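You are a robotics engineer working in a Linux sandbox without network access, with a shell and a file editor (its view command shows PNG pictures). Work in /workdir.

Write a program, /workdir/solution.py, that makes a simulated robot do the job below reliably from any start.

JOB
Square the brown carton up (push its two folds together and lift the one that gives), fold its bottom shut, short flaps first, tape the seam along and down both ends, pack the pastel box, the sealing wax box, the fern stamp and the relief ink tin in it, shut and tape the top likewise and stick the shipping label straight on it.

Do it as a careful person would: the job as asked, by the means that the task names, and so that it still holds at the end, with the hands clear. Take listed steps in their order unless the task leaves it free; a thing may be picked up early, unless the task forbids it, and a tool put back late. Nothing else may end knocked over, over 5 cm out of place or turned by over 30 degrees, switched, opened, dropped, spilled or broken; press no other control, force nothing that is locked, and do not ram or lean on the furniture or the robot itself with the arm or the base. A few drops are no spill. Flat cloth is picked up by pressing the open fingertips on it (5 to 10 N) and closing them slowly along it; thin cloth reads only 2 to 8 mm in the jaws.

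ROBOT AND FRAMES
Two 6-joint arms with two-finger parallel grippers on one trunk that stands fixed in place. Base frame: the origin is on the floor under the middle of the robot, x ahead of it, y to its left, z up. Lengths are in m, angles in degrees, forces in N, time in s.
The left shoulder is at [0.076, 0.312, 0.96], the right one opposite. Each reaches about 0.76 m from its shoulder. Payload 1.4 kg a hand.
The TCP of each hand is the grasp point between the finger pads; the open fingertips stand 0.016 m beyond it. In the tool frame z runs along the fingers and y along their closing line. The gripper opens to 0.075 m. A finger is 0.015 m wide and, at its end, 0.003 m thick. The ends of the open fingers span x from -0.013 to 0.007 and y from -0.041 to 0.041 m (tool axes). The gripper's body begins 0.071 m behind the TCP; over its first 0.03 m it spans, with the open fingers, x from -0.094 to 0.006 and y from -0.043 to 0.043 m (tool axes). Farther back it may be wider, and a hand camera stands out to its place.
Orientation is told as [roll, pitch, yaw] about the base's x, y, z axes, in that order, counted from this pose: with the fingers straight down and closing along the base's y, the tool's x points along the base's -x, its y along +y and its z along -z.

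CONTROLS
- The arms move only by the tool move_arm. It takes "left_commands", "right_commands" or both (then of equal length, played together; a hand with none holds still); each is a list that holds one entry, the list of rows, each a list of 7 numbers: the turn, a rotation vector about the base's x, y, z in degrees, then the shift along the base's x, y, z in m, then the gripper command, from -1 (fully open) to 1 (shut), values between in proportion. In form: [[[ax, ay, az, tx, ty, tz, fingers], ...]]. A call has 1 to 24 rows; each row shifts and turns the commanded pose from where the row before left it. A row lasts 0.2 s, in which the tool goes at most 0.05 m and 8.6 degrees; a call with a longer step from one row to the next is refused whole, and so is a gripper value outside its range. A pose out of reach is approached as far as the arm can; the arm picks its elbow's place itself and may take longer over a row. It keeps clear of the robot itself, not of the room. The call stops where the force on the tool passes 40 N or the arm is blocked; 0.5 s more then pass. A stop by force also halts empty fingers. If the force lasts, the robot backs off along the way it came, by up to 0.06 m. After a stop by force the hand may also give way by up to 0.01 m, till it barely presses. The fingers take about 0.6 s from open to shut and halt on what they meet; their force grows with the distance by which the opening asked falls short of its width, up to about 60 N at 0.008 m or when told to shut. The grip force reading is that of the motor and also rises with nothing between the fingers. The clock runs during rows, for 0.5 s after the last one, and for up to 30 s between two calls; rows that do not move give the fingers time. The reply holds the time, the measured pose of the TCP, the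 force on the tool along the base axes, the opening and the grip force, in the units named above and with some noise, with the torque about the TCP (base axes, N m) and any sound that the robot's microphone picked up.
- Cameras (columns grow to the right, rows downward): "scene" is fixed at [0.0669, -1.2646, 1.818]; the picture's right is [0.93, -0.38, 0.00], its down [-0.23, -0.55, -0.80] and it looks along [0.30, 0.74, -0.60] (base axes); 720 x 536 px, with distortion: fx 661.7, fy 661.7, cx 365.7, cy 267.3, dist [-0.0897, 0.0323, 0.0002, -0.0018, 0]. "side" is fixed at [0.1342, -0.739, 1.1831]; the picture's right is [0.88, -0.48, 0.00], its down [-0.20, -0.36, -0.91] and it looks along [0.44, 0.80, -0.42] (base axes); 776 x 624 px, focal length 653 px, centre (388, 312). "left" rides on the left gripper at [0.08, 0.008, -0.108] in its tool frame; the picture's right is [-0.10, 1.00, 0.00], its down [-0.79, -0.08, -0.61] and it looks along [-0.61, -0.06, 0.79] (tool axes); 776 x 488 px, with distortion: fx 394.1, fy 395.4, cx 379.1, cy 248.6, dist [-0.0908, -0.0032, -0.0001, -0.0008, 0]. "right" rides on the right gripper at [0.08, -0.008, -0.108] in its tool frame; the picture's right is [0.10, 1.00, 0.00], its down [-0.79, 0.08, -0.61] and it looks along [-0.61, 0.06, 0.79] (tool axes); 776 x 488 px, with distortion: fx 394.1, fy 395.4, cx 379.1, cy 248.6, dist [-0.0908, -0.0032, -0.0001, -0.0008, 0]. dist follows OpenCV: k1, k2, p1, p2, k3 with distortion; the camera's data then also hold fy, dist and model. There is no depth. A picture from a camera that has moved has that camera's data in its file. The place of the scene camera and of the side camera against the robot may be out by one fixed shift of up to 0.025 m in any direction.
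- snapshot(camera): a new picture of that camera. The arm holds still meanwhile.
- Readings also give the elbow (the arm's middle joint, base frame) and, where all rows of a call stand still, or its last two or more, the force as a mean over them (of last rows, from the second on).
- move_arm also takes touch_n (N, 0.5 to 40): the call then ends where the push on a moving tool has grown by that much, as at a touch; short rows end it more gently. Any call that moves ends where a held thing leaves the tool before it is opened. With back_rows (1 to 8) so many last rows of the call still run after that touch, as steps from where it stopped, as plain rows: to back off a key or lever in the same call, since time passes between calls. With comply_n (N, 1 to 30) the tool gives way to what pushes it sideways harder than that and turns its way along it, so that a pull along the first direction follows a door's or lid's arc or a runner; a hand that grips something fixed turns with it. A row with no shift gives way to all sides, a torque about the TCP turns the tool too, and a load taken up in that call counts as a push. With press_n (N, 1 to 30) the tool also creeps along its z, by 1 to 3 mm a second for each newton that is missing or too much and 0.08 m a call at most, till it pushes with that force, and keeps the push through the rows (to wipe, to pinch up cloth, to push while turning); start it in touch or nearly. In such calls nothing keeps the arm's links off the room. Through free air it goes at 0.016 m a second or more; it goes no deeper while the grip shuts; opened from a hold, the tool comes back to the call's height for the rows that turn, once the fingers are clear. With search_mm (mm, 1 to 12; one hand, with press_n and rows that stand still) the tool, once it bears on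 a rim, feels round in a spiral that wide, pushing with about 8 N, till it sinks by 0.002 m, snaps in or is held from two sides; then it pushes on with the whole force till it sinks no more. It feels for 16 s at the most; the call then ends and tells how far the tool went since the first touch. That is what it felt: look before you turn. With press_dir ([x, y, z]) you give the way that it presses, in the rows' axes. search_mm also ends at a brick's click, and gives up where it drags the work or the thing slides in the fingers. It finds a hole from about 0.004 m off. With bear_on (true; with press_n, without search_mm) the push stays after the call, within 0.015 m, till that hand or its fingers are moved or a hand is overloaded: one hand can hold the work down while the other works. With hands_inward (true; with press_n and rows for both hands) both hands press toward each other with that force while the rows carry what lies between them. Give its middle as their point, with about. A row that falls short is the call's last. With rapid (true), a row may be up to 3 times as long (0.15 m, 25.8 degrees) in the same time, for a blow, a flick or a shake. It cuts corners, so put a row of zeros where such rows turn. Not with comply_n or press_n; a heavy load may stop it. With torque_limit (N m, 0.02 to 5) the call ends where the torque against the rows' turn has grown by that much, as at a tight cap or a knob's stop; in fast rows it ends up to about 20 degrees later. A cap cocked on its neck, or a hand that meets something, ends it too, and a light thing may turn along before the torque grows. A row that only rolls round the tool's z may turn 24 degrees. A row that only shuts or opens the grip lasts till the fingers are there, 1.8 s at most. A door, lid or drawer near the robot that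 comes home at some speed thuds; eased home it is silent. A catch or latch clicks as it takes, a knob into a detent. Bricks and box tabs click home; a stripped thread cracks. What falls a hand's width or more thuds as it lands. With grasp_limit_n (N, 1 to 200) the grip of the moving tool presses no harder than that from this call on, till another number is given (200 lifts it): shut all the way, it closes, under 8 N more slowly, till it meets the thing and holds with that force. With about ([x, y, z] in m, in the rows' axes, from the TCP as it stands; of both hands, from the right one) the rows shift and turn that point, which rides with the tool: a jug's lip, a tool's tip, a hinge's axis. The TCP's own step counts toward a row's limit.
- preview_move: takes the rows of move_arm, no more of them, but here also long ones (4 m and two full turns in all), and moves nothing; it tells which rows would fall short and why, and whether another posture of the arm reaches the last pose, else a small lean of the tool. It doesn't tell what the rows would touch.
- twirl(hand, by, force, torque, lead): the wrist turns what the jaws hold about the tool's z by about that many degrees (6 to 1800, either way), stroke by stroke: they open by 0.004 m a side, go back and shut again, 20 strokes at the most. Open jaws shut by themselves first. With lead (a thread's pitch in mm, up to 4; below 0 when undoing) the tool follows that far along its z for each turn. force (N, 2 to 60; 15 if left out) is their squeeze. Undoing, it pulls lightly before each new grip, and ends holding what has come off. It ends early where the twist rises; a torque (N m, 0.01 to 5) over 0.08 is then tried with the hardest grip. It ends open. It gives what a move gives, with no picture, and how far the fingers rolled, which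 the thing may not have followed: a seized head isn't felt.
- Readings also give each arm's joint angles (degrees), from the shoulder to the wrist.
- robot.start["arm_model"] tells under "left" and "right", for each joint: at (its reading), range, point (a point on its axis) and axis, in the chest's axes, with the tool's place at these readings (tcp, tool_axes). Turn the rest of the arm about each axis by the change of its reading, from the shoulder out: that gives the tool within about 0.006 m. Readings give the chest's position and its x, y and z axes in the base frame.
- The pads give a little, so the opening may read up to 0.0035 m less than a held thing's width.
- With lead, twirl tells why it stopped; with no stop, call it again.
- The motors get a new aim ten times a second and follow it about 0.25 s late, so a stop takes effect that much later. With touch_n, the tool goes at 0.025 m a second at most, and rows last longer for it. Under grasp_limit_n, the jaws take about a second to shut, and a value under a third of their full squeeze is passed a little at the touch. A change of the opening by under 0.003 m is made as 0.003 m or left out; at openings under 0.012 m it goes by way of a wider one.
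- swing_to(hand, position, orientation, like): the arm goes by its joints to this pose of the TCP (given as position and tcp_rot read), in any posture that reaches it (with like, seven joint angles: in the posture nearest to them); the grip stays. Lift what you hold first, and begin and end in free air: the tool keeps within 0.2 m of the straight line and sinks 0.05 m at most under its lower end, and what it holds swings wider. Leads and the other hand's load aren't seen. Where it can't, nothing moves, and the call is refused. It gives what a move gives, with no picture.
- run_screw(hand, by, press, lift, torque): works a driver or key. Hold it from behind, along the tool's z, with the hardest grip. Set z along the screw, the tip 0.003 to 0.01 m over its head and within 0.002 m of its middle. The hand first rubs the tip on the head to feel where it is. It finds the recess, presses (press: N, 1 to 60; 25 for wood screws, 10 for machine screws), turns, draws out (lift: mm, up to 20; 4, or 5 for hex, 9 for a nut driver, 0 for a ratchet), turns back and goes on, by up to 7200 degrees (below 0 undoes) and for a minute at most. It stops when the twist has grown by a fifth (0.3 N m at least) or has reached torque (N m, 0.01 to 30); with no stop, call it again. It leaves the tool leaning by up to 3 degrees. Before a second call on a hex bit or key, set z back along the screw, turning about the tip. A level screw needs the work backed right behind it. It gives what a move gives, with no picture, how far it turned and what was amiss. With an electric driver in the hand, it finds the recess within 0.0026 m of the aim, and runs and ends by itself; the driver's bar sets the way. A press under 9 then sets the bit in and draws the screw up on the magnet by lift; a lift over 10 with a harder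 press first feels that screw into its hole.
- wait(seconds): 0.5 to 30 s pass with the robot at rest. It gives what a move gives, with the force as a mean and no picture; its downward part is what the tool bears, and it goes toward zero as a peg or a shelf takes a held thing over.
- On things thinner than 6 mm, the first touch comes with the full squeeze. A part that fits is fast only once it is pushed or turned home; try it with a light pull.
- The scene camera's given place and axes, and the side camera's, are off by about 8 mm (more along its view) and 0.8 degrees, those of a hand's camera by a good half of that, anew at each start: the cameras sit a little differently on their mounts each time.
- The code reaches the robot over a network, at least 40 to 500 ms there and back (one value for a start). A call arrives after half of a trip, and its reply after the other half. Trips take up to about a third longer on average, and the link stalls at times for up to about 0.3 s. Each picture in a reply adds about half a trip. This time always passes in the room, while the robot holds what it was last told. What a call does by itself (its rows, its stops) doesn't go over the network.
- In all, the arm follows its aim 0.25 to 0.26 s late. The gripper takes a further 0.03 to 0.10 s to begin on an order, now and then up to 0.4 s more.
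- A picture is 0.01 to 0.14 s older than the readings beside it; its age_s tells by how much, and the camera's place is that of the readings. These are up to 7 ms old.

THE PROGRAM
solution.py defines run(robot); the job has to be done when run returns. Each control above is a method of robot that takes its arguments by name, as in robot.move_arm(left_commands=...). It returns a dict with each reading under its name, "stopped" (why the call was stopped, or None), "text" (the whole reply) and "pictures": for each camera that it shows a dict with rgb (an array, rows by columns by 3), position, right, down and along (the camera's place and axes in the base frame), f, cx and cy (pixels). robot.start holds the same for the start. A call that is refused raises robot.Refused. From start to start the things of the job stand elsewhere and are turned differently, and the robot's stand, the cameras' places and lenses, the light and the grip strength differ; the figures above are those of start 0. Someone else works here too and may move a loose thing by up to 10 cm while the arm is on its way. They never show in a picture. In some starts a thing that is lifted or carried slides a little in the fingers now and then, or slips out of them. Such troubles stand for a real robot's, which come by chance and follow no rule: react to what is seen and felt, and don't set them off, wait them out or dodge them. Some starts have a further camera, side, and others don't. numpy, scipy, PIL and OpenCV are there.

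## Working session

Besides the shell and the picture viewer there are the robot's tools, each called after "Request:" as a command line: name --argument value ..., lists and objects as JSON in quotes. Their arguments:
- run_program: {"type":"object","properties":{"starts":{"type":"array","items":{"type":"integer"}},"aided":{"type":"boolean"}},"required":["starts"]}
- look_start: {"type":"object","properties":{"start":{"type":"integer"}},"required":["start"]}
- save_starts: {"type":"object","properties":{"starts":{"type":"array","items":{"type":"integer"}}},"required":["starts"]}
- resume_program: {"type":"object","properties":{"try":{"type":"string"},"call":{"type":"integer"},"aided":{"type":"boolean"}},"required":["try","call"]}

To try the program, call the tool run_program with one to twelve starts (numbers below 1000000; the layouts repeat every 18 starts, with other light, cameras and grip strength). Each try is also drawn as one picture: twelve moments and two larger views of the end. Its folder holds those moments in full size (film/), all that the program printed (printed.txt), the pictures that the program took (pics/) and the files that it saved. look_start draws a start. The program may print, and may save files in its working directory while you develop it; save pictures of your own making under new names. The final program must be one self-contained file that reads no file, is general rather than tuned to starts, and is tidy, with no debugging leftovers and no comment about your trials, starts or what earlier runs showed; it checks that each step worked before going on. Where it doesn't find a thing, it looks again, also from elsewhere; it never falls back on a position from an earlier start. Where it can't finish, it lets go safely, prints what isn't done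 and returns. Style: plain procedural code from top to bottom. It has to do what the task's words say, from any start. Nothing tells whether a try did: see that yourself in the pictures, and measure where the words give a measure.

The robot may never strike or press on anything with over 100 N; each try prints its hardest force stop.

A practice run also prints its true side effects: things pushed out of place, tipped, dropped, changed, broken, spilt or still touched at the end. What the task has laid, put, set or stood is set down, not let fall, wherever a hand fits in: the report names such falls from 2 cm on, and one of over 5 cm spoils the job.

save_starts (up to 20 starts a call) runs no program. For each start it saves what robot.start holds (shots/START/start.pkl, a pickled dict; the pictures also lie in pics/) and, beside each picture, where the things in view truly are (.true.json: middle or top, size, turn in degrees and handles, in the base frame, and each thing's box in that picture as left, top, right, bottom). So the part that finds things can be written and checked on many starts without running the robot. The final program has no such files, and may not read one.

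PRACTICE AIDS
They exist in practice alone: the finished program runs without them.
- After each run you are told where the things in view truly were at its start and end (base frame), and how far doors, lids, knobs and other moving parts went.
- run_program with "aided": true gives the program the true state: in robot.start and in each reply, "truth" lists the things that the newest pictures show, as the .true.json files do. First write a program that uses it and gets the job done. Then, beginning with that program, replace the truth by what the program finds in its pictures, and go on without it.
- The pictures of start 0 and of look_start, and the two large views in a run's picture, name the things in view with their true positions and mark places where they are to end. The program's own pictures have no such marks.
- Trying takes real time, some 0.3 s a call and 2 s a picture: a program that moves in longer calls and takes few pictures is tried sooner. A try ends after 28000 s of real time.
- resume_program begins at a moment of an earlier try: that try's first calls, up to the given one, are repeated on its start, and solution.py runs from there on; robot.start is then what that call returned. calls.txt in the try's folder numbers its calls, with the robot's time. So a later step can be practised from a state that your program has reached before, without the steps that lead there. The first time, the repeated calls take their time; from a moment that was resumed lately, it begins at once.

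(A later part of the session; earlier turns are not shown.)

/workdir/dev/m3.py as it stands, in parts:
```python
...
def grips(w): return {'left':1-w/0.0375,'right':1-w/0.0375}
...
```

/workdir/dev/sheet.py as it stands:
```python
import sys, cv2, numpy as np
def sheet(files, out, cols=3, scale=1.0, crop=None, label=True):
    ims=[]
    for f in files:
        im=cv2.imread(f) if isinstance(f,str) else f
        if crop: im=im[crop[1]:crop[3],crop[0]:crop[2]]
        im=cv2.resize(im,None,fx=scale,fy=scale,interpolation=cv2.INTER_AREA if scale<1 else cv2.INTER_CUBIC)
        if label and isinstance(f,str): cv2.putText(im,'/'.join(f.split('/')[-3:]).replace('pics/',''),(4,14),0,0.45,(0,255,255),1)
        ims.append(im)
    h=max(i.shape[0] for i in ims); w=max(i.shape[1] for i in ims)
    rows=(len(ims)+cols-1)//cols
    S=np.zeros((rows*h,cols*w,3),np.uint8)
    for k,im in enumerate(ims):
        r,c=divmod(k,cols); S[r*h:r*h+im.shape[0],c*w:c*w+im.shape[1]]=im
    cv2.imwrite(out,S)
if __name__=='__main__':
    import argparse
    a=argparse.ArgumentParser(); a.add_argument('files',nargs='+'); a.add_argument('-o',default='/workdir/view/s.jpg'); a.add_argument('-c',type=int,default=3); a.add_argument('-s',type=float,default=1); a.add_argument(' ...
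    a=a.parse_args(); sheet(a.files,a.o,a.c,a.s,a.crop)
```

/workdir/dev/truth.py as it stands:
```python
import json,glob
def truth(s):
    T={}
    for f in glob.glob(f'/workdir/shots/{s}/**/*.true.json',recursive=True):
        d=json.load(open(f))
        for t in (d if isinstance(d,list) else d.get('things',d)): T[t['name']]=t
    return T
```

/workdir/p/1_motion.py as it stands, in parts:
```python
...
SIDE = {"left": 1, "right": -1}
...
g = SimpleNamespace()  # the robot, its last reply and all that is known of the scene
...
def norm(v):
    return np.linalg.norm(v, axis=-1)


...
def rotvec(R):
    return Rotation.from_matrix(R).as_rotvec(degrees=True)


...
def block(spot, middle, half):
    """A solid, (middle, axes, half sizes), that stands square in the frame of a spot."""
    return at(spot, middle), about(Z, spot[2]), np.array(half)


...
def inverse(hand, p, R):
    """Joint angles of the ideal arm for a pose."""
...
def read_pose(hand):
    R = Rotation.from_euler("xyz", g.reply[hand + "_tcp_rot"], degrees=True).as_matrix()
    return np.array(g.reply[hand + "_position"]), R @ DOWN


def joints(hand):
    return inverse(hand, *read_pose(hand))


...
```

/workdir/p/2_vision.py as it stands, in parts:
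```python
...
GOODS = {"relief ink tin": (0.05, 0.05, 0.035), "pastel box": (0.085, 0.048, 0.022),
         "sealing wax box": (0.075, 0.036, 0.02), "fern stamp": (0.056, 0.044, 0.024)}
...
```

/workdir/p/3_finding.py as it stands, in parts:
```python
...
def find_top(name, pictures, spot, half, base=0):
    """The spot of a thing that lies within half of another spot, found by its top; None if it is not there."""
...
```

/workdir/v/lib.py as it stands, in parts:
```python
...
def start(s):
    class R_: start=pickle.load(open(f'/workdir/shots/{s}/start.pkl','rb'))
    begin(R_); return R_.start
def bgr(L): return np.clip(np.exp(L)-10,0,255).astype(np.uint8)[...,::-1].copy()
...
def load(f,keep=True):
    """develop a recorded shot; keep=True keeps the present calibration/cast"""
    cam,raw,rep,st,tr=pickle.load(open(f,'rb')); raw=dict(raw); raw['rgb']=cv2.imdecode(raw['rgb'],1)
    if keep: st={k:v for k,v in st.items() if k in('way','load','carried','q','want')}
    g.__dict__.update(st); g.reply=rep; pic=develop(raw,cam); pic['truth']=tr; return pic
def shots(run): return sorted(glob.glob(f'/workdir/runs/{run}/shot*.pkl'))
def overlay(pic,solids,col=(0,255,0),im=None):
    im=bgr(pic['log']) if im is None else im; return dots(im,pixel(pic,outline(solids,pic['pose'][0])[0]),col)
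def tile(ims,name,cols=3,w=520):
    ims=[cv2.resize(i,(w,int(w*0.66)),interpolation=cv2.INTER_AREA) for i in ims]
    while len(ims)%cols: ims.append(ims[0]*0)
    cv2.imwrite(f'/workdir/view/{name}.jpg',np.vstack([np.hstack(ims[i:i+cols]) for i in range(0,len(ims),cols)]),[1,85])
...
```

```bash
cd /workdir; cat > /tmp/q.py <<'EOF'
exec(open('/workdir/v/lib.py').read())
start(0)
for run in ('074_start5','074_start16','074_start36'):
  last=None
  for f in shots(run):
    cam,raw,rep,st,tr=pickle.load(open(f,'rb')); g.__dict__.update(st); g.reply=rep
    if norm(g.want['left'][2])>5 and rep['left_position']!=last:
        last=rep['left_position']; p,R=read_pose('left'); c,C=g.command['left']
        print(run,f[-11:],g.want['left'][2].round(1),'lag mm',((c-p)*1000).round(),round(1000*norm(c-p)),'deg',round(norm(rotvec(C@R.T)),1),'joints',(inverse('left',c,C)-joints('left')).round(1),'read F',rep['left_wrist_force'])
EOF
python3 /tmp/q.py; grep -B7 -A1 "TEXT.*blocked" runs/074_start7/log.txt | cut -c1-200 | head -40;  grep -B6 -A1 "TEXT.*rip.*blocked" runs/074_start*/log.txt | cut -c18-220 | head -24
```

```text
074_start5 shot037.pkl [  0.   0. -10.] lag mm [-25.  32. -47.] 62 deg 8.6 joints [ 0.   4.6  1.8  2.  -2.4  1.1] read F [-1.8, 2.4, 13.5]
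074_start5 shot088.pkl [  0.   0. -13.] lag mm [-49.  51. -83.] 109 deg 19.3 joints [ 0.   5.   4.  10.3 -0.2  0.2] read F [-0.5, 0.9, 11.9]
074_start5 shot091.pkl [  0.   0. -13.] lag mm [-49.  51. -83.] 109 deg 19.5 joints [-0.   5.   3.8 10.7 -0.3 -0.1] read F [-0.1, 0.9, 13.6]
074_start5 shot101.pkl [  0.   0. -13.] lag mm [-48.  51. -82.] 108 deg 19.5 joints [-0.1  5.1  3.5 10.9 -0.7  0.1] read F [-0.1, 0.2, 13.3]
074_start5 shot104.pkl [  0.   0. -13.] lag mm [-49.  51. -82.] 108 deg 19.6 joints [-0.1  5.1  3.5 11.  -0.7  0.1] read F [-1.0, 1.1, 13.0]
074_start5 shot120.pkl [  0.   0. -13.] lag mm [-44.  53. -81.] 106 deg 19.2 joints [-0.   5.1  3.7 10.3 -1.3  0. ] read F [-0.1, 1.0, 13.9]
074_start5 shot123.pkl [  0.   0. -13.] lag mm [-45.  53. -82.] 107 deg 19.5 joints [ 0.   5.1  3.6 10.8 -1.2  0. ] read F [-1.0, -0.3, 13.7]
074_start16 shot035.pkl [  0.   0. -10.] lag mm [-21.  51. -68.] 87 deg 12.7 joints [-0.5  5.7  1.2  5.8 -1.5  0.5] read F [-1.8, 1.1, 12.1]
074_start16 shot083.pkl [  0.   0. -13.] lag mm [-48.  50. -84.] 109 deg 19.3 joints [-0.   5.1  4.  10.2  0.   0.2] read F [-0.4, 0.8, 13.2]
074_start16 shot086.pkl [  0.   0. -13.] lag mm [-49.  50. -84.] 109 deg 19.5 joints [ 0.   5.   4.  10.5 -0.   0.2] read F [-0.9, 0.0, 12.6]
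074_start16 shot096.pkl [  0.   0. -13.] lag mm [-49.  50. -80.] 106 deg 19.3 joints [-0.2  4.9  3.6 10.8  0.1 -0. ] read F [-1.9, 1.8, 13.7]
074_start16 shot099.pkl [  0.   0. -13.] lag mm [-49.  50. -81.] 107 deg 19.5 joints [-0.2  4.9  3.6 11.1  0.1 -0.1] read F [-0.1, 0.5, 13.6]
074_start16 shot109.pkl [  0.   0. -13.] lag mm [-49.  52. -82.] 109 deg 20.0 joints [-0.3  5.   3.4 11.6  0.3 -0. ] read F [0.4, 0.2, 13.9]
074_start16 shot112.pkl [  0.   0. -13.] lag mm [-50.  52. -82.] 109 deg 20.2 joints [-0.2  4.9  3.3 12.   0.4 -0. ] read F [0.2, -0.9, 14.2]
074_start16 shot122.pkl [  0.   0. -13.] lag mm [-49.  52. -82.] 109 deg 20.1 joints [-0.2  4.9  3.4 11.7 -0.3  0.3] read F [-2.1, 3.1, 12.1]
074_start16 shot125.pkl [  0.   0. -13.] lag mm [-50.  52. -82.] 109 deg 20.1 joints [-0.1  4.9  3.6 11.6 -0.4  0.2] read F [-0.2, 0.4, 13.6]
074_start36 shot027.pkl [  0.   0. -10.] lag mm [-38.  35. -51.] 73 deg 11.2 joints [-0.1  4.8  1.8  4.5 -0.9  0.5] read F [-3.4, 3.0, 13.1]
074_start36 shot063.pkl [  0.   0. -13.] lag mm [-50.  49. -90.] 114 deg 20.0 joints [ 0.1  5.5  3.8 10.7  0.2  0.1] read F [-0.1, -1.1, 13.2]
074_start36 shot075.pkl [  0.   0. -13.] lag mm [-49.  49. -89.] 112 deg 19.6 joints [ 0.   5.5  3.9 10.3  0.9 -0.2] read F [-0.7, 1.2, 13.2]
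074_start36 shot087.pkl [  0.   0. -13.] lag mm [-51.  51. -89.] 114 deg 20.4 joints [ 0.1  5.2  3.7 11.5  0.9 -0.1] read F [-2.1, 1.2, 12.9]
074_start36 shot099.pkl [  0.   0. -13.] lag mm [-50.  50. -88.] 112 deg 20.1 joints [ 0.   5.4  3.6 11.1  0.6 -0.3] read F [-1.3, 2.8, 13.5]
      est 64,78 5,5
t668.6 L 454,-72,927 e11,9,4/4 F-3,-1,-4 m35 w29.6 R 448,-126,906 e-3,-2,-5/1 F1,1,-6 m44  | c458,-104,841 psi48 th87 bb59 ft7
      est 71,93 5,6
t669.7 L 458,-73,923 e16,10,8/4 F-2,-2,-6 m36 w29.6 R 450,-125,904 e-2,-1,1/1 F2,1,-8 m45  | c460,-102,841 psi48 th87 bb62 ft6
      est 74,95 7,8
t670.7 L 457,-73,920 e15,10,7/5 F-2,-2,-7 m36 w30.0 R 448,-124,902 e-3,0,2/1 F1,1,-12 m45  | c460,-102,841 psi48 th87 bb66 ft6
      est 78,96 8,11
   TEXT ['stopped in row 2 (left hand): the arm was blocked (hand on something outside); the commanded pose is now the measured one']
t672.4 L 470,-80,932 e0,0,0/0 F-2,2,2 m37 w29.6 R 454,-118,911 e0,0,0/0 F0,0,0 m45  | c462,-100,841 psi48 th87 bb54 bt3 fb86
--
      est 73,90 5,2
t740.4 L 450,-82,926 e5,-2,13/2 F1,-1,-7 m36 w30.4 R 460,-118,905 e4,3,4/1 F0,-1,-2 m44  | c447,-117,841 psi48 th87 bb54 fb70 ft6
      est 76,94 7,2
t741.4 L 450,-82,924 e5,-2,14/3 F0,-1,-9 m37 w30.8 R 461,-117,901 e5,4,2/2 F-1,-1,-3 m44  | c447,-117,841 psi48 th87 bb56 fb73 ft6
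      est 78,97 9,3
t742.5 L 451,-80,923 e6,0,15/3 F1,-1,-11 m37 w30.8 R 461,-117,900 e5,4,2/2 F-1,-1,-3 m44  | c447,-117,841 psi48 th87 bb57 fb74 ft6
      est 79,98 10,4
   TEXT ['stopped in row 2 (left hand): the arm was blocked; the commanded pose is now the measured one']
t744.0 L 457,-87,935 e0,0,0/0 F-2,2,2 m37 w29.6 R 466,-114,905 e0,0,0/0 F0,0,0 m44  | c448,-126,841 psi48 th87 bb42 fb60
--
      est 68,81 4,2
t839.5 L 448,-84,931 e4,-2,13/2 F0,-2,-6 m36 w30.2 R 457,-118,905 e3,5,0/1 F-1,-1,-1 m44  | c439,-123,841 psi47 th87 bb43 fb59 ft3
      est 72,93 6,2
t840.5 L 448,-85,929 e4,-2,15/2 F1,-2,-9 m36 w30.4 R 457,-118,904 e3,5,2/1 F-1,-1,-1 m45  | c439,-124,841 psi47 th87 bb44 fb61 ft3
      est 74,95 9,2
t841.5 L 448,-84,926 e4,-2,14/3 F0,-1,-11 m36 w30.8 R 458,-118,902 e5,5,3/2 F-1,-2,-2 m45  | c439,-124,841 psi47 th87 bb46 fb62 ft3
      est 76,96 11,2
   TEXT ['stopped in row 2 (left hand): the arm was blocked (hand on something outside); the commanded pose is now the measured one']
t843.0 L 453,-90,937 e0,0,0/0 F-2,2,2 m36 w29.6 R 461,-116,905 e0,0,0/0 F0,0,0 m44  | c440,-132,841 psi47 th87 bb35 fb52
--
      est 67,83 4,2
t933.4 L 454,-86,931 e6,-2,11/2 F-1,-1,-6 m35 w30.4 R 461,-123,908 e4,2,1/1 F-1,-1,-1 m44  | c442,-126,841 psi48 th87 bb39 fb57 ft3
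      est 72,91 6,2
t934.4 L 453,-87,929 e6,-3,15/3 F0,-1,-8 m35 w30.8 R 462,-122,904 e5,4,2/2 F-2,-2,0 m44  | c441,-127,841 psi48 th87 bb41 fb60
      est 74,95 8,2
t935.4 L 454,-86,927 e7,-2,15/3 F0,-1,-11 m35 w30.8 R 462,-122,903 e5,4,2/2 F-1,-2,-1 m44  | c441,-127,841 psi47 th87 bb42 fb61
      est 74,95 10,2
   TEXT ['stopped in row 2 (left hand): the arm was blocked; the commanded pose is now the measured one']
t936.9 L 459,-92,937 e0,0,0/0 F-2,2,2 m35 w29.6 R 465,-120,905 e0,0,0/0 F0,0,0 m44  | c442,-133,841 psi47 th87 bb32 fb52
log.txt-   shot 105 right
log.txt-   roll shift -1.5999999999998862 0.6197696
log.txt-t785.2 R 660,-286,973 e0,0,-3/0 F0,0,-1 m21 w21.9 
log.txt-      roller 0,-134,-3 true 0,-137,3
log.txt-t786.6 L 419,-65,901 e0,-1,-1/1 F1,-1,-14 m44 w44.0 R 648,-275,975 e-1,0,-2/1 F-2,2,-1 m23 w21.9 
log.txt-      roller -1,-117,0 true 0,-123,4
log.txt:   TEXT ['heard: rip', 'stopped in row 3 (left hand): the arm was blocked (hand on something outside); the commanded pose is now the measured one']
log.txt-t788.3 L 435,-78,922 e0,0,0/0 F-2,2,2 m44 w44.0 R 653,-279,967 e0,0,0/0 F-1,0,-3 m25 w21.9  | c455,-98,841 psi47 th87 bb72 fb73

log.txt-t738.9 R 644,-286,982 e0,1,2/0 F0,0,0 m23 w21.7 
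log.txt-      roller 1,-139,2 true 3,-123,13
log.txt-   shot 99 right
log.txt-   roll shift -1.3999999999998876 0.60640454
log.txt-t740.0 R 643,-283,975 e1,1,-2/0 F0,0,0 m24 w21.7 
log.txt-      roller 2,-135,-3 true 2,-121,7
log.txt:   TEXT ['heard: rip', 'stopped in row 5 (left hand): the arm was blocked (hand on something outside); the commanded pose is now the measured one']
log.txt-t742.1 L 434,-58,921 e0,0,0/0 F-2,2,2 m45 w44.3 R 639,-286,972 e0,0,0/0 F-1,0,-3 m27 w21.7  | c459,-90,841 psi45 th87 bb69 fb73

og.txt-t919.7 R 662,-295,981 e-1,2,2/0 F0,-1,0 m12 w21.6 
og.txt-      roller 1,-139,1 true 1,-143,8
og.txt-   shot 119 right
og.txt-   roll shift -0.5999999999998923 0.5446198
og.txt-t920.7 R 659,-293,974 e0,2,-5/1 F-1,-1,-1 m14 w21.6 
og.txt-      roller 1,-132,-2 true -2,-138,3
```

```bash
cd /workdir; awk '/^== .* fold_long_flaps/{n++} n==1' runs/074_start7/log.txt | grep -v "shot" | cut -c1-200 | head -30; echo; awk '/^== .* fold_long_flaps/{n++} n==1' runs/074_start16/log.txt | grep -v -E "shot|fit" | cut -c1-200 | head -34; grep -h "^table" runs/074_start{7,16}/log.txt
```

```text
== 11 fold_long_flaps  t=640.1 real=1601
t648.0 L 491,-40,1009 e0,0,2/0 F1,-1,-1 m22 w44.6 
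t652.5 R 409,-160,1014 e1,1,-3/0 F0,0,1 m37 w44.8 
   fit [ 71 107 117] [ 32  68 117] 0.74
   fit [ 71 107 117] [ 32  67 117] 0.73
   LOCATED 456,-100,45 sq87 fl-2,-2,94,89 moved1 err -3,1,-0.7 th87
t658.0 L 488,-41,968 e-2,0,1/0 F0,0,0 m28 w44.6 R 410,-157,974 e0,-1,-2/0 F0,1,-1 m44 w44.8 
t659.2 L 476,-54,969 e-3,-1,0/0 F-2,-2,0 m28 w44.8 R 426,-145,974 e3,0,-2/1 F1,1,1 m42 w44.8  | c461,-101,841 psi47 th87 bb6 fb6
      est 7,8 3,2
t660.2 L 474,-57,969 e3,6,0/1 F-3,-2,0 m28 w44.8 R 430,-141,972 e-3,-6,-1/1 F2,3,-2 m40 w44.8  | c462,-101,841 psi46 th87 bb9 fb11
      est 12,14 4,4
t661.3 L 472,-59,968 e4,7,1/2 F-3,-3,-1 m28 w44.8 R 434,-136,971 e-2,-5,0/1 F4,5,-3 m40 w45.0  | c462,-100,841 psi47 th87 bb12 fb15
      est 15,20 5,7
t662.4 L 470,-60,967 e4,7,0/2 F-4,-4,-1 m28 w42.4 R 439,-131,966 e1,-2,-2/1 F4,5,-3 m40 w40.2  | c464,-98,841 psi47 th87 bb16 fb24
      est 19,31 6,7
t663.4 L 462,-67,963 e-3,2,-2/1 F-5,-3,-2 m29 w42.2 R 441,-130,962 e0,-4,-1/1 F4,5,-5 m40 w35.2  | c464,-98,841 psi47 th87 bb27 fb29
      est 31,36 6,8
t664.4 L 459,-70,956 e-2,2,-1/1 F-4,-2,-1 m30 w34.4 R 448,-123,952 e2,0,-4/1 F3,3,-4 m40 w32.2  | c463,-98,841 psi48 th87 bb38 fb44
      est 43,51 4,6
t665.6 L 460,-73,951 e8,3,5/2 F-2,-3,-4 m32 w29.6 R 453,-118,936 e-4,0,-2/1 F2,2,-5 m40 w29.2  | c461,-101,841 psi48 th87 bb41 fb64 ft4
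      est 47,68 5,5
t666.6 L 457,-75,947 e8,3,7/3 F-3,-2,-4 m33 w29.6 R 453,-122,930 e-2,0,-1/1 F1,1,-4 m42 w17.2  | c461,-100,841 psi48 th87 bb47 fb70 ft4
      est 53,72 6,4
t667.6 L 452,-74,936 e6,5,2/2 F-3,-1,-5 m34 w29.6 R 450,-124,922 e-3,-1,0/0 F1,1,-5 m43 w6.0  | c459,-103,841 psi48 th87 bb54 fb76 ft6
      est 64,78 5,5
t668.6 L 454,-72,927 e11,9,4/4 F-3,-1,-4 m35 w29.6 R 448,-126,906 e-3,-2,-5/1 F1,1,-6 m44  | c458,-104,841 psi48 th87 bb59 ft7
      est 71,93 5,6
t669.7 L 458,-73,923 e16,10,8/4 F-2,-2,-6 m36 w29.6 R 450,-125,904 e-2,-1,1/1 F2,1,-8 m45  | c460,-102,841 psi48 th87 bb62 ft6
      est 74,95 7,8
t670.7 L 457,-73,920 e15,10,7/5 F-2,-2,-7 m36 w30.0 R 448,-124,902 e-3,0,2/1 F1,1,-12 m45  | c460,-102,841 psi48 th87 bb66 ft6

== 10 fold_long_flaps  t=533.7 real=1261
t541.5 L 492,-41,1007 e1,1,0/0 F0,-1,-1 m25 w44.6 
t544.7 R 405,-161,1015 e-2,1,-1/1 F1,0,0 m31 w45.0 
   LOCATED 456,-102,45 sq87 fl4,-4,94,84 moved1 err 0,-3,0.1 th87
t549.9 L 489,-43,968 e0,0,1/0 F1,-1,-1 m31 w44.6 R 409,-158,975 e-1,1,-1/1 F1,1,-1 m40 w45.0 
t551.1 L 477,-57,969 e-1,-1,0/0 F-2,-2,-1 m31 w45.0 R 425,-146,976 e4,2,-1/1 F2,2,-1 m38 w45.0  | c457,-100,841 psi45 th87 bb6 fb8
      est 6,9 3,3
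t552.1 L 475,-59,969 e4,6,0/1 F-2,-4,-1 m31 w45.0 R 432,-140,974 e-1,-3,1/1 F2,3,-2 m36 w45.3  | c458,-99,841 psi46 th87 bb10 fb14
      est 11,17 4,4
t553.1 L 473,-61,968 e5,6,0/1 F-3,-5,-2 m31 w45.0 R 435,-137,971 e-2,-5,2/1 F4,4,-4 m35 w41.5  | c459,-98,841 psi46 th87 bb13 fb18
      est 14,23 6,7
t554.1 L 466,-66,965 e0,3,-2/1 F-4,-5,-3 m31 w42.5 R 442,-130,967 e3,0,0/1 F4,4,-3 m35 w38.7  | c459,-97,841 psi46 th88 bb22 fb29
      est 24,34 7,7
t555.1 L 461,-70,961 e-1,3,-1/1 F-4,-4,-3 m32 w38.7 R 445,-128,962 e1,-1,3/1 F4,4,-5 m35 w32.9  | c459,-98,841 psi47 th87 bb30 fb36
      est 34,41 6,7
t556.1 L 456,-74,954 e-2,1,-1/0 F-3,-3,-4 m33 w32.9 R 451,-122,951 e2,2,0/0 F3,3,-6 m35 w30.1  | c458,-98,841 psi48 th87 bb42 fb50
      est 47,54 5,8
t557.6 L 450,-78,942 e0,1,0/0 F-1,-3,-5 m35 w30.1 R 457,-117,930 e-1,3,-5/1 F2,1,-7 m35 w29.8  | c456,-101,841 psi48 th87 bb53 fb74 ft4
      est 61,76 5,7
t558.8 L 454,-75,927 e11,9,1/3 F-1,-3,-6 m37 w30.1 R 448,-128,907 e-3,-1,-6/1 F0,0,-4 m39  | c452,-105,841 psi48 th87 bb56 ft9
      est 71,92 7,4
t559.8 L 453,-76,920 e12,9,5/3 F0,-4,-9 m38 w30.4 R 450,-126,906 e-1,0,3/1 F1,1,-6 m40  | c453,-104,841 psi48 th87 bb64 ft7
      est 79,93 9,5
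t560.8 L 451,-76,902 e10,10,-5/3 F-1,0,-8 m39 w29.8 R 452,-125,905 e1,2,7/1 F1,1,-10 m41  | c455,-101,841 psi48 th87 ft5
      est 103,94 8,10
t571.8 L 460,-66,970 e-1,1,-2/1 F0,1,1 m32 w30.1 R 440,-132,975 e-2,2,0/1 F1,0,-1 m34  | c456,-100,841 psi48 th87 bb53 fb53
t577.5 L 351,-29,1131 e-2,-3,1/1 F3,-1,-2 m15 w30.1 
   LOCATED 457,-102,47 sq87 fl56,53,90,88 moved4 err 1,-2,-0.8 th87
== 11 tape_seam  t=577.5 real=1429
t588.2 R 436,-135,1024 e0,1,1/1 F0,0,0 m34 
t592.7 R 412,-625,819 e0,-1,-1/0 F0,0,0 m9 w60.1 
t595.2 R 409,-626,745 e0,0,0/0 F0,0,0 m10 w60.1 
t597.2 R 409,-626,744 e-1,0,-1/0 F0,0,0 m10 w21.7 
   roll shift 3.6000000000000822 0.55204725
table [ 0.303 -0.635 -0.5  ] board 0.4119999999999999 gun [ 0.376 -0.524  7.609] feeder [ 0.633  0.081 12.5  ] offsets [ 0.7 -0.3  0.7 -3.5  2.5 -0.2] [ 0.1 -1.1  1.4  5.3  1.4  0.5]
table [ 0.21  -0.636  0.   ] board 0.422 gun [ 0.3   -0.543 16.728] feeder [0.522 0.067 6.5  ] offsets [-0.4  1.3  0.1  0.2 -0.2  2.2] [-0.2 -1.9  1.5 -1.4  0.   1.8]
```

```bash
cd /workdir; for s in 2 7 14; do echo "#### $s"; grep -v -E "shot|fit |^  File|^    [a-z~^]|^     *[~^]" runs/074_start$s/log.txt | grep -B3 -A2 "TEXT.*left the tool" | cut -c1-150; done
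```

```text
#### 2
t705.5 L 435,-58,901 e-7,2,-9/2 F0,0,-12 m38 w44.0 
   LOCATED 472,-95,39 sq85 fl94,90,90,90 moved4 err -4,5,-2.5 th87
t726.4 R 648,-308,1032 e-4,4,0/1 F0,0,0 m18 w21.7 
   TEXT ['stopped in row 4 (right hand): the held thing left the tool; the commanded pose is now the measured one']
t728.5 R 656,-313,1003 e0,0,0/0 F-1,1,-3 m21  | c468,-89,841 psi42 th87 bb72 fb71
FAIL Traceback (most recent call last):
#### 7
t128.0 L 488,196,745 e1,-1,2/0 F0,0,-2 m14 
t131.0 L 487,197,741 e0,0,-2/0 F0,0,0 m14 w43.6 
t132.2 L 487,196,775 e-1,0,-3/1 F0,0,1 m13 w43.6 
   TEXT ['stopped in row 9 (left hand): the held thing left the tool; the commanded pose is now the measured one']
t136.1 L 422,301,795 e0,0,0/0 F0,0,2 m36 w14.4  | c479,-201,726 psi-33 th2 
RETRY shift an arm fell short of its way: stopped in row 9 (left hand): the held thing left the tool; the commanded pose is now the measured one
--
t159.4 L 365,195,784 e0,3,0/1 F0,0,0 m43 
t160.6 L 365,195,753 e-1,3,-1/1 F0,0,1 m44 
t163.3 L 365,195,753 e0,3,-1/1 F0,0,0 m44 w49.0 
   TEXT ['stopped in row 3 (left hand): the held thing left the tool; the commanded pose is now the measured one']
t165.5 L 365,195,789 e0,0,0/0 F0,0,-3 m42 w28.2 
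RETRY shift an arm fell short of its way: stopped in row 3 (left hand): the held thing left the tool; the commanded pose is now the measured one
--
t207.7 L 417,94,737 e0,4,-4/0 F0,0,1 m21 w48.2 
t208.9 L 417,93,773 e0,3,-3/1 F0,0,2 m20 w48.0 
t210.4 L 434,83,824 e0,2,-2/1 F0,0,0 m20 w48.0 
   TEXT ['stopped in row 11 (left hand): the held thing left the tool; the commanded pose is now the measured one']
t214.2 L 413,422,774 e0,0,0/0 F0,0,2 m30 w27.2 
RETRY shift an arm fell short of its way: stopped in row 11 (left hand): the held thing left the tool; the commanded pose is now the measured one
--
t240.3 L 540,80,739 e0,1,-3/0 F0,0,0 m27 w35.6 
t241.5 L 538,80,771 e-2,1,-6/1 F-1,0,2 m26 w35.6 
t243.7 L 563,66,996 e-3,0,-7/1 F-1,1,2 m26 w35.6 
   TEXT ['stopped in row 11 (left hand): the held thing left the tool; the commanded pose is now the measured one']
t247.1 L 589,303,776 e0,0,0/0 F-1,0,3 m28 w18.0  | c479,-201,726 psi-34 th2 
RETRY shift an arm fell short of its way: stopped in row 11 (left hand): the held thing left the tool; the commanded pose is now the measured one
--
<run_path>.Trouble: an arm fell short of its way: stopped in row 2 (left hand): the arm was blocked; the commanded pose is now the measured one

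RETRY shut_and_tape an arm fell short of its way: stopped in row 2 (left hand): the arm was blocked; the commanded pose is now the measured one
   TEXT ['stopped in row 1 (left hand): the held thing left the tool; the commanded pose is now the measured one']
t937.4 L 458,-90,936 e0,0,0/0 F-2,2,2 m35 w29.6  | c442,-133,841 psi47 th87 bb32 fb51
t938.4 R 465,-120,904 e1,0,0/0 F0,0,0 m45  | c442,-133,841 psi47 th87 bb31 fb51
#### 14
t120.2 L 437,197,770 e-2,0,-1/0 F0,0,1 m36 w64.0 
t121.4 L 438,196,740 e-1,0,-1/0 F0,0,1 m37 w64.0 
t124.0 L 437,196,740 e-1,0,-1/0 F0,0,1 m37 w36.2 
   TEXT ['stopped in row 3 (left hand): the held thing left the tool; the commanded pose is now the measured one']
t126.2 L 440,196,775 e0,0,0/0 F0,0,-2 m35 w18.6 
RETRY shift an arm fell short of its way: stopped in row 3 (left hand): the held thing left the tool; the commanded pose is now the measured one
   TEXT ['stopped in row 1 (left hand): the held thing left the tool; the commanded pose is now the measured one']
t127.7 L 440,196,775 e0,0,0/0 F0,0,-2 m35 
t128.7 R 154,-501,981 e-1,0,-1/0 F0,0,1 m19 
```

View /workdir/runs/074_start2/film.png

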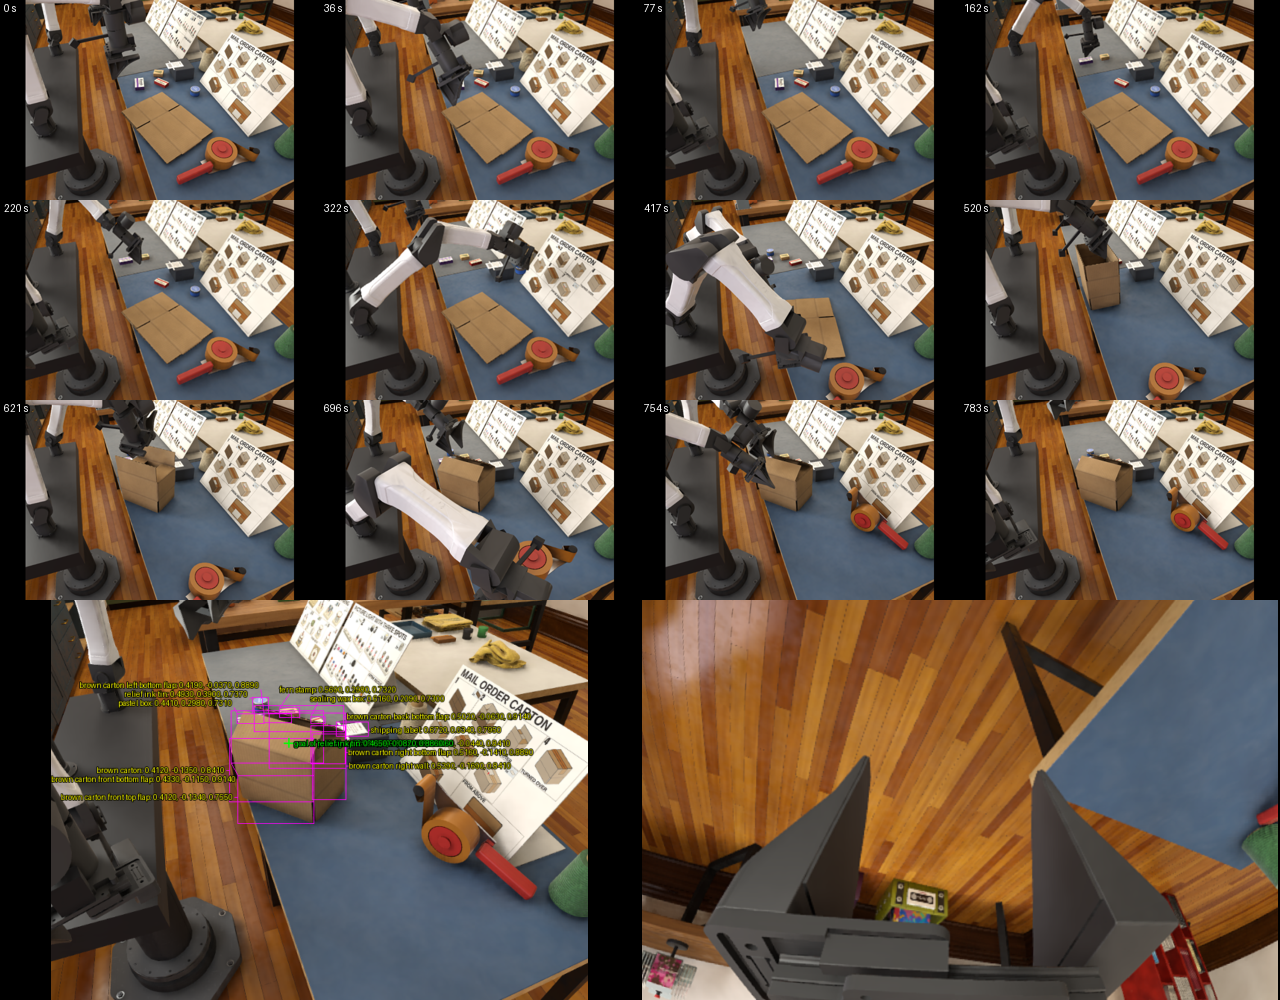

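```bash
cd /workdir; F='shot|fit |^    [a-z~^]|^     *[~^]'; echo "### 21"; grep -v -E "$F" runs/074_start21/log.txt | grep -B5 -m1 "RETRY" | cut -c1-150; for s in 5 14; do echo "### $s";  grep -v -E "$F" runs/074_start$s/log.txt | grep -B12 -m1 "RETRY.*out of reach" | cut -c1-170; done; echo "### 7 square"; awk '/^== .* square_up/{n++} n==1' runs/074_start7/log.txt | grep -v -E "$F" | cut -c1-190 | tail -32 | head -24
```

```text
### 21
t202.8 L 564,-61,826 e-1,0,1/0 F0,0,0 m13 
t207.0 L 588,-66,830 e-2,0,-2/0 F0,0,0 m6 
t211.7 L 456,33,1046 e-4,1,-3/0 F-1,1,1 m18 
t222.2 L 311,132,984 e-1,0,1/0 F0,0,0 m19 
t222.2 L 311,132,984 e-1,0,1/0 F0,0,0 m19 
RETRY shift a pose is out of reach
### 5
t492.3 L 356,-22,1133 e-1,1,1/0 F0,0,1 m12 w40.0 
   LOCATED 405,-61,7 sq87 fl2,-3,95,90 moved101 err -2,2,0.3 th87
== 10 fold_long_flaps  t=492.3 real=1159
t499.7 L 470,-33,1005 e0,1,-2/0 F0,0,1 m9 w45.0 
t499.7 R 258,-413,991 e-1,2,1/0 F0,0,0 m21 
FAIL Traceback (most recent call last):
  File "solution.py", line 1327, in approach
  File "solution.py", line 450, in travel
  File "solution.py", line 2257, in go
  File "solution.py", line 362, in go
<run_path>.Trouble: a pose is out of reach

RETRY shut_and_tape a pose is out of reach
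### 14
t675.0 R 538,-558,740 e0,1,-5/0 F0,0,1 m4 w59.7 
t675.8 R 538,-558,745 e0,0,0/0 F0,0,1 m4 w59.7 
t677.6 R 539,-559,747 e1,0,2/0 F0,0,1 m4 w21.9 
   roll shift 1.800000000000093 0.5180793
t677.6 R 538,-558,746 e0,1,1/0 F0,0,-2 m4 w21.9 
FAIL Traceback (most recent call last):
  File "solution.py", line 2284, in wrapped
  File "solution.py", line 1934, in tape_seam
  File "solution.py", line 2257, in go
  File "solution.py", line 362, in go
<run_path>.Trouble: a pose is out of reach

RETRY shut_and_tape a pose is out of reach
### 7 square
   LOCATED 509,-260,-25 sq2 fl0,0,0,0 moved5 err -4,-2,-0.0 th2
t375.5 R 340,-381,747 e-1,0,0/0 F0,0,-1 m48 w43.8 
t378.4 R 353,-358,748 e1,1,2/0 F1,3,-1 m46 w43.8 
t379.4 L 431,-148,741 e-1,0,5/0 F1,-1,-13 m16 R 352,-357,751 e0,1,-3/0 F1,3,2 m46 w44.2  | c514,-258,727 psi-25 th2 
t381.2 L 429,-143,740 e-1,4,5/1 F2,-2,-13 m25 R 358,-339,797 e1,9,2/2 F0,1,2 m47 w43.8  | c517,-254,726 psi-25 th2 
t385.3 L 429,-143,740 e-1,4,5/1 F2,-2,-13 m25 R 403,-258,872 e1,3,0/1 F0,0,0 m48 w43.8 
t388.9 L 428,-144,739 e-2,3,5/1 F2,-3,-14 m28 R 449,-169,852 e1,4,1/1 F0,0,-1 m39 w43.8 
t390.1 L 427,-143,744 e2,2,-2/1 F-1,0,1 m29 
t391.9 L 376,-93,760 e-1,3,0/0 F-1,1,1 m45 
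t393.7 R 458,-147,814 e-5,-4,-8/2 F0,0,-1 m37 w43.8 
t401.3 R 395,-272,909 e-1,-1,0/0 F0,0,0 m45 w43.8 
t404.2 R 138,-519,993 e-1,-3,3/1 F0,0,-1 m23 
   lack left 7
t408.7 L 397,-125,971 e-2,2,-4/0 F-1,1,1 m45 
t411.1 L 381,-45,1114 e0,1,-2/1 F0,0,0 m11 
   LOCATED 512,-256,-25 sq2 fl-1,-1,2,0 moved65 err -5,-1,-0.4 th2
FAIL Traceback (most recent call last):
  File "solution.py", line 2284, in wrapped
  File "solution.py", line 1424, in square_up
<run_path>.Trouble: the carton is not square

RETRY square_up the carton is not square
t419.9 L 381,-45,1115 e0,0,1/0 F0,0,0 m11 
t421.5 L 381,-45,1114 e0,0,0/0 F0,0,0 m11 w12.0 
```

```bash
cd /workdir; F='fit |^    [a-z~^]|^     *[~^]'; echo "### 21"; grep -v -E "$F" runs/074_start21/log.txt | grep -B26 -m1 "RETRY" | cut -c1-110 | tr '\n' ';'; echo; echo "### 5"; grep -v -E "shot|$F" runs/074_start5/log.txt | awk '/^== 9 /{n++} n==1' | head -14 | cut -c1-170; grep -h -A12 "^== [79] turn_to" runs/074_start{36,16}/log.txt | grep -v -E "shot|$F" | cut -c1-150
```

```text
### 21
t159.6 L 440,-48,740 e0,0,-2/0 F0,0,0 m9 w63.6 ;t162.6 L 439,-45,734 e-1,3,-8/1 F0,0,2 m9 w35.6 ;t164.0 L 439,-44,772 e-1,3,-6/1 F0,0,2 m8 w35.6 ;t168.3 L 436,392,777 e-4,2,-1/1 F0,0,-1 m45 w35.6 ;t169.7 L 436,391,740 e-4,1,-2/1 F0,0,0 m46 w35.6 ;t171.3 L 437,391,740 e-3,1,-2/0 F0,0,0 m46 w49.7 ;t172.5 L 437,392,787 e-3,2,0/0 F0,0,2 m45 w49.7 ;t177.5 L 566,-67,828 e2,-5,2/1 F0,0,0 m13 ;   shot 22 left;t181.4 L 598,-75,835 e2,-3,3/1 F0,0,0 m7 ;   shot 23 left;t186.4 L 432,13,1108 e-1,0,0/0 F0,1,1 m11 ;   shot 24 left;t196.8 L 317,125,984 e-1,0,2/0 F2,0,-1 m19 ;   shot 25 left;   shot 26 scene;t202.8 L 564,-61,826 e-1,0,1/0 F0,0,0 m13 ;   shot 27 left;t207.0 L 588,-66,830 e-2,0,-2/0 F0,0,0 m6 ;   shot 28 left;t211.7 L 456,33,1046 e-4,1,-3/0 F-1,1,1 m18 ;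   shot 29 left;t222.2 L 311,132,984 e-1,0,1/0 F0,0,0 m19 ;   shot 30 left;   shot 31 scene;t222.2 L 311,132,984 e-1,0,1/0 F0,0,0 m19 ;RETRY shift a pose is out of reach;
### 5
== 9 turn_to  t=441.5 real=1025
t469.6 R 260,-413,992 e0,2,2/0 F0,0,-1 m21  | c445,-64,841 psi-3 th87 lb95 rb96
t474.1 L 415,-10,985 e1,-1,-1/0 F0,0,0 m3 w40.0  | c445,-65,841 psi-3 th87 lb95 rb96
   LOCATED 443,-63,-4 sq87 fl19,-3,92,93 moved1 err -2,2,-0.3 th87
t479.1 L 374,-28,948 e1,0,1/0 F0,0,0 m37 w40.0  | c421,-51,841 psi8 th87 
t480.7 L 374,-28,947 e1,0,0/0 F0,0,0 m37 
t484.0 L 386,-128,952 e-2,1,-2/0 F0,0,0 m31 
t485.0 L 387,-130,947 e-1,0,-1/0 F0,0,-1 m32 
t486.7 L 387,-130,947 e-1,-1,-1/0 F0,0,0 m32 w40.0  | c408,-62,844 psi10 th87 
t487.7 L 368,-111,1001 e-2,1,-1/0 F-1,1,1 m30 w40.0  | c407,-63,841 psi7 th87 
t492.3 L 356,-22,1133 e-1,1,1/0 F0,0,1 m12 w40.0 
   LOCATED 405,-61,7 sq87 fl2,-3,95,90 moved101 err -2,2,0.3 th87
== 10 fold_long_flaps  t=492.3 real=1159
t499.7 L 470,-33,1005 e0,1,-2/0 F0,0,1 m9 w45.0 
== 7 turn_to  t=315.8 real=717
== 8 fold_short_flaps  t=315.8 real=717
t330.4 L 445,38,998 e0,2,-4/1 F0,0,1 m33 w50.7 
t334.9 R 451,-165,1004 e2,1,1/1 F0,0,0 m40 w49.6 
   LOCATED 443,-62,1 sq74 fl-1,2,1,-4 moved2 err 0,0,0.6 th77
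t339.6 L 447,37,1006 e3,0,4/1 F0,0,0 m33 w50.7 
t340.7 L 444,35,1006 e-1,-1,4/1 F0,0,0 m33 w50.7 
t341.8 L 443,37,1001 e-2,1,-1/0 F0,0,0 m33 w50.7 
t343.8 L 441,35,961 e0,0,-2/0 F0,0,0 m39 w50.7 R 450,-161,960 e0,0,-3/0 F0,0,0 m44 w49.6 
--
== 9 turn_to  t=387.2 real=879
t408.2 R 138,-515,992 e-1,1,2/0 F0,0,-1 m16 
t413.4 L 372,-34,992 e0,1,-1/0 F0,-1,-1 m32 w40.1 
   LOCATED 443,-60,-3 sq86 fl-1,-2,95,94 moved2 err 1,-1,-0.1 th87
t418.4 L 371,-55,947 e0,1,0/0 F0,-1,-1 m36 w40.1 
t420.3 L 371,-55,947 e-1,1,-1/0 F0,-1,-1 m36 w2.7  | c442,-60,841 psi-3 th87 rb94
t424.0 L 424,-142,947 e-1,4,-6/1 F-1,1,2 m23 w2.4  | c477,-98,842 psi40 th87 
t425.3 L 424,-144,946 e-1,3,-1/1 F1,-2,-1 m24 w2.4  | c478,-98,842 psi40 th87 
t427.3 L 424,-145,947 e-1,1,0/0 F1,-1,-1 m24 w39.4  | c478,-98,841 psi40 th87 
--
== 7 turn_to  t=410.7 real=900
t420.3 R 138,-517,989 e0,-1,-1/1 F0,0,0 m16 
t423.6 L 384,-63,993 e0,1,-2/0 F0,0,-1 m23 w40.3 
   LOCATED 462,-100,8 sq74 fl14,2,5,3 moved1 err 1,-3,-0.2 th75
t427.5 L 387,-79,947 e1,1,0/0 F1,-1,-2 m27 w40.3 
t429.1 L 387,-79,946 e1,1,-2/0 F0,-1,-1 m27 w2.5  | c459,-97,842 psi8 th75 
t430.8 L 356,-76,949 e0,1,-4/1 F0,0,1 m31 w2.5  | c426,-96,843 psi5 th75 
t431.8 L 356,-78,947 e0,-2,-1/0 F0,-1,-1 m31 w2.5  | c426,-98,841 psi5 th76 
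t433.6 L 356,-78,947 e0,-2,-1/0 F0,0,-1 m31 w39.7 
--
== 9 turn_to  t=492.8 real=1143
t513.0 R 138,-517,992 e-1,0,2/0 F0,0,-2 m16 
t517.1 L 354,-85,992 e-1,0,-1/1 F0,-1,0 m33 w40.0 
   LOCATED 427,-100,3 sq88 fl1,1,93,94 moved2 err 2,-1,0.3 th87
t520.4 L 356,-104,947 e0,0,-1/0 F0,0,-1 m36 w40.0 
t522.0 L 356,-104,947 e0,0,-1/0 F0,-1,-1 m36 w2.5  | c426,-99,841 psi3 th87 lb95 rb95
t525.2 L 407,-149,948 e-3,1,-5/1 F0,1,1 m25 w2.5  | c455,-99,843 psi45 th87 rb94
t526.2 L 407,-150,946 e-2,1,-1/1 F1,-1,-1 m26 w2.5  | c456,-99,842 psi45 th87 
t528.2 L 407,-150,946 e-2,1,-1/1 F1,-1,-1 m26 w39.7  | c456,-100,841 psi45 th87 
```

```bash
cd /workdir; cat > /tmp/q.py <<'EOF'
exec(open('/workdir/v/lib.py').read())
start(3); log=print
ims=[]
for n in (22,27):
    p=load(f'/workdir/runs/074_start21/shot{n:03d}.pkl',False); sp=g.goods['pastel box']; print(sp, p['truth']['pastel box']['centre'], p['truth']['pastel box']['yaw'], find_top('pastel box',[p],sp,(0.04,0.04)))
    im=overlay(p,[block(sp,GOODS['pastel box']*Z/2,np.array(GOODS['pastel box'])/2)]); im[p['open']<0.5]//=2; ims.append(im)
ps=[load(f'/workdir/runs/074_start21/shot{n:03d}.pkl',False) for n in (28,29,30,31)]
f=find_top('pastel box',ps[1:],sp,(0.13,0.13)); print(f, find_top('pastel box',ps,sp,(0.13,0.13)))
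for h in SIDE:
    c,s=grips(h,'pastel box',sp); print(h,c[s.argmax()],s.max())
ims.append(bgr(ps[0]['log']))
tile(ims,'a',3,600)
EOF
python3 /tmp/q.py
```

```text
[  0.564  -0.062 121.5  ] [0.567, -0.066, 0.731] -58.0 [  0.596  -0.072 203.   ]
[  0.565  -0.061 123.   ] [0.567, -0.066, 0.731] -58.0 [  0.589  -0.066 207.5  ]
[  0.566  -0.061 123.   ] [  0.566  -0.061 123.   ]
left [180.  48.   0.] 7.04
right [ 0.  0. 12.] 6.8
```

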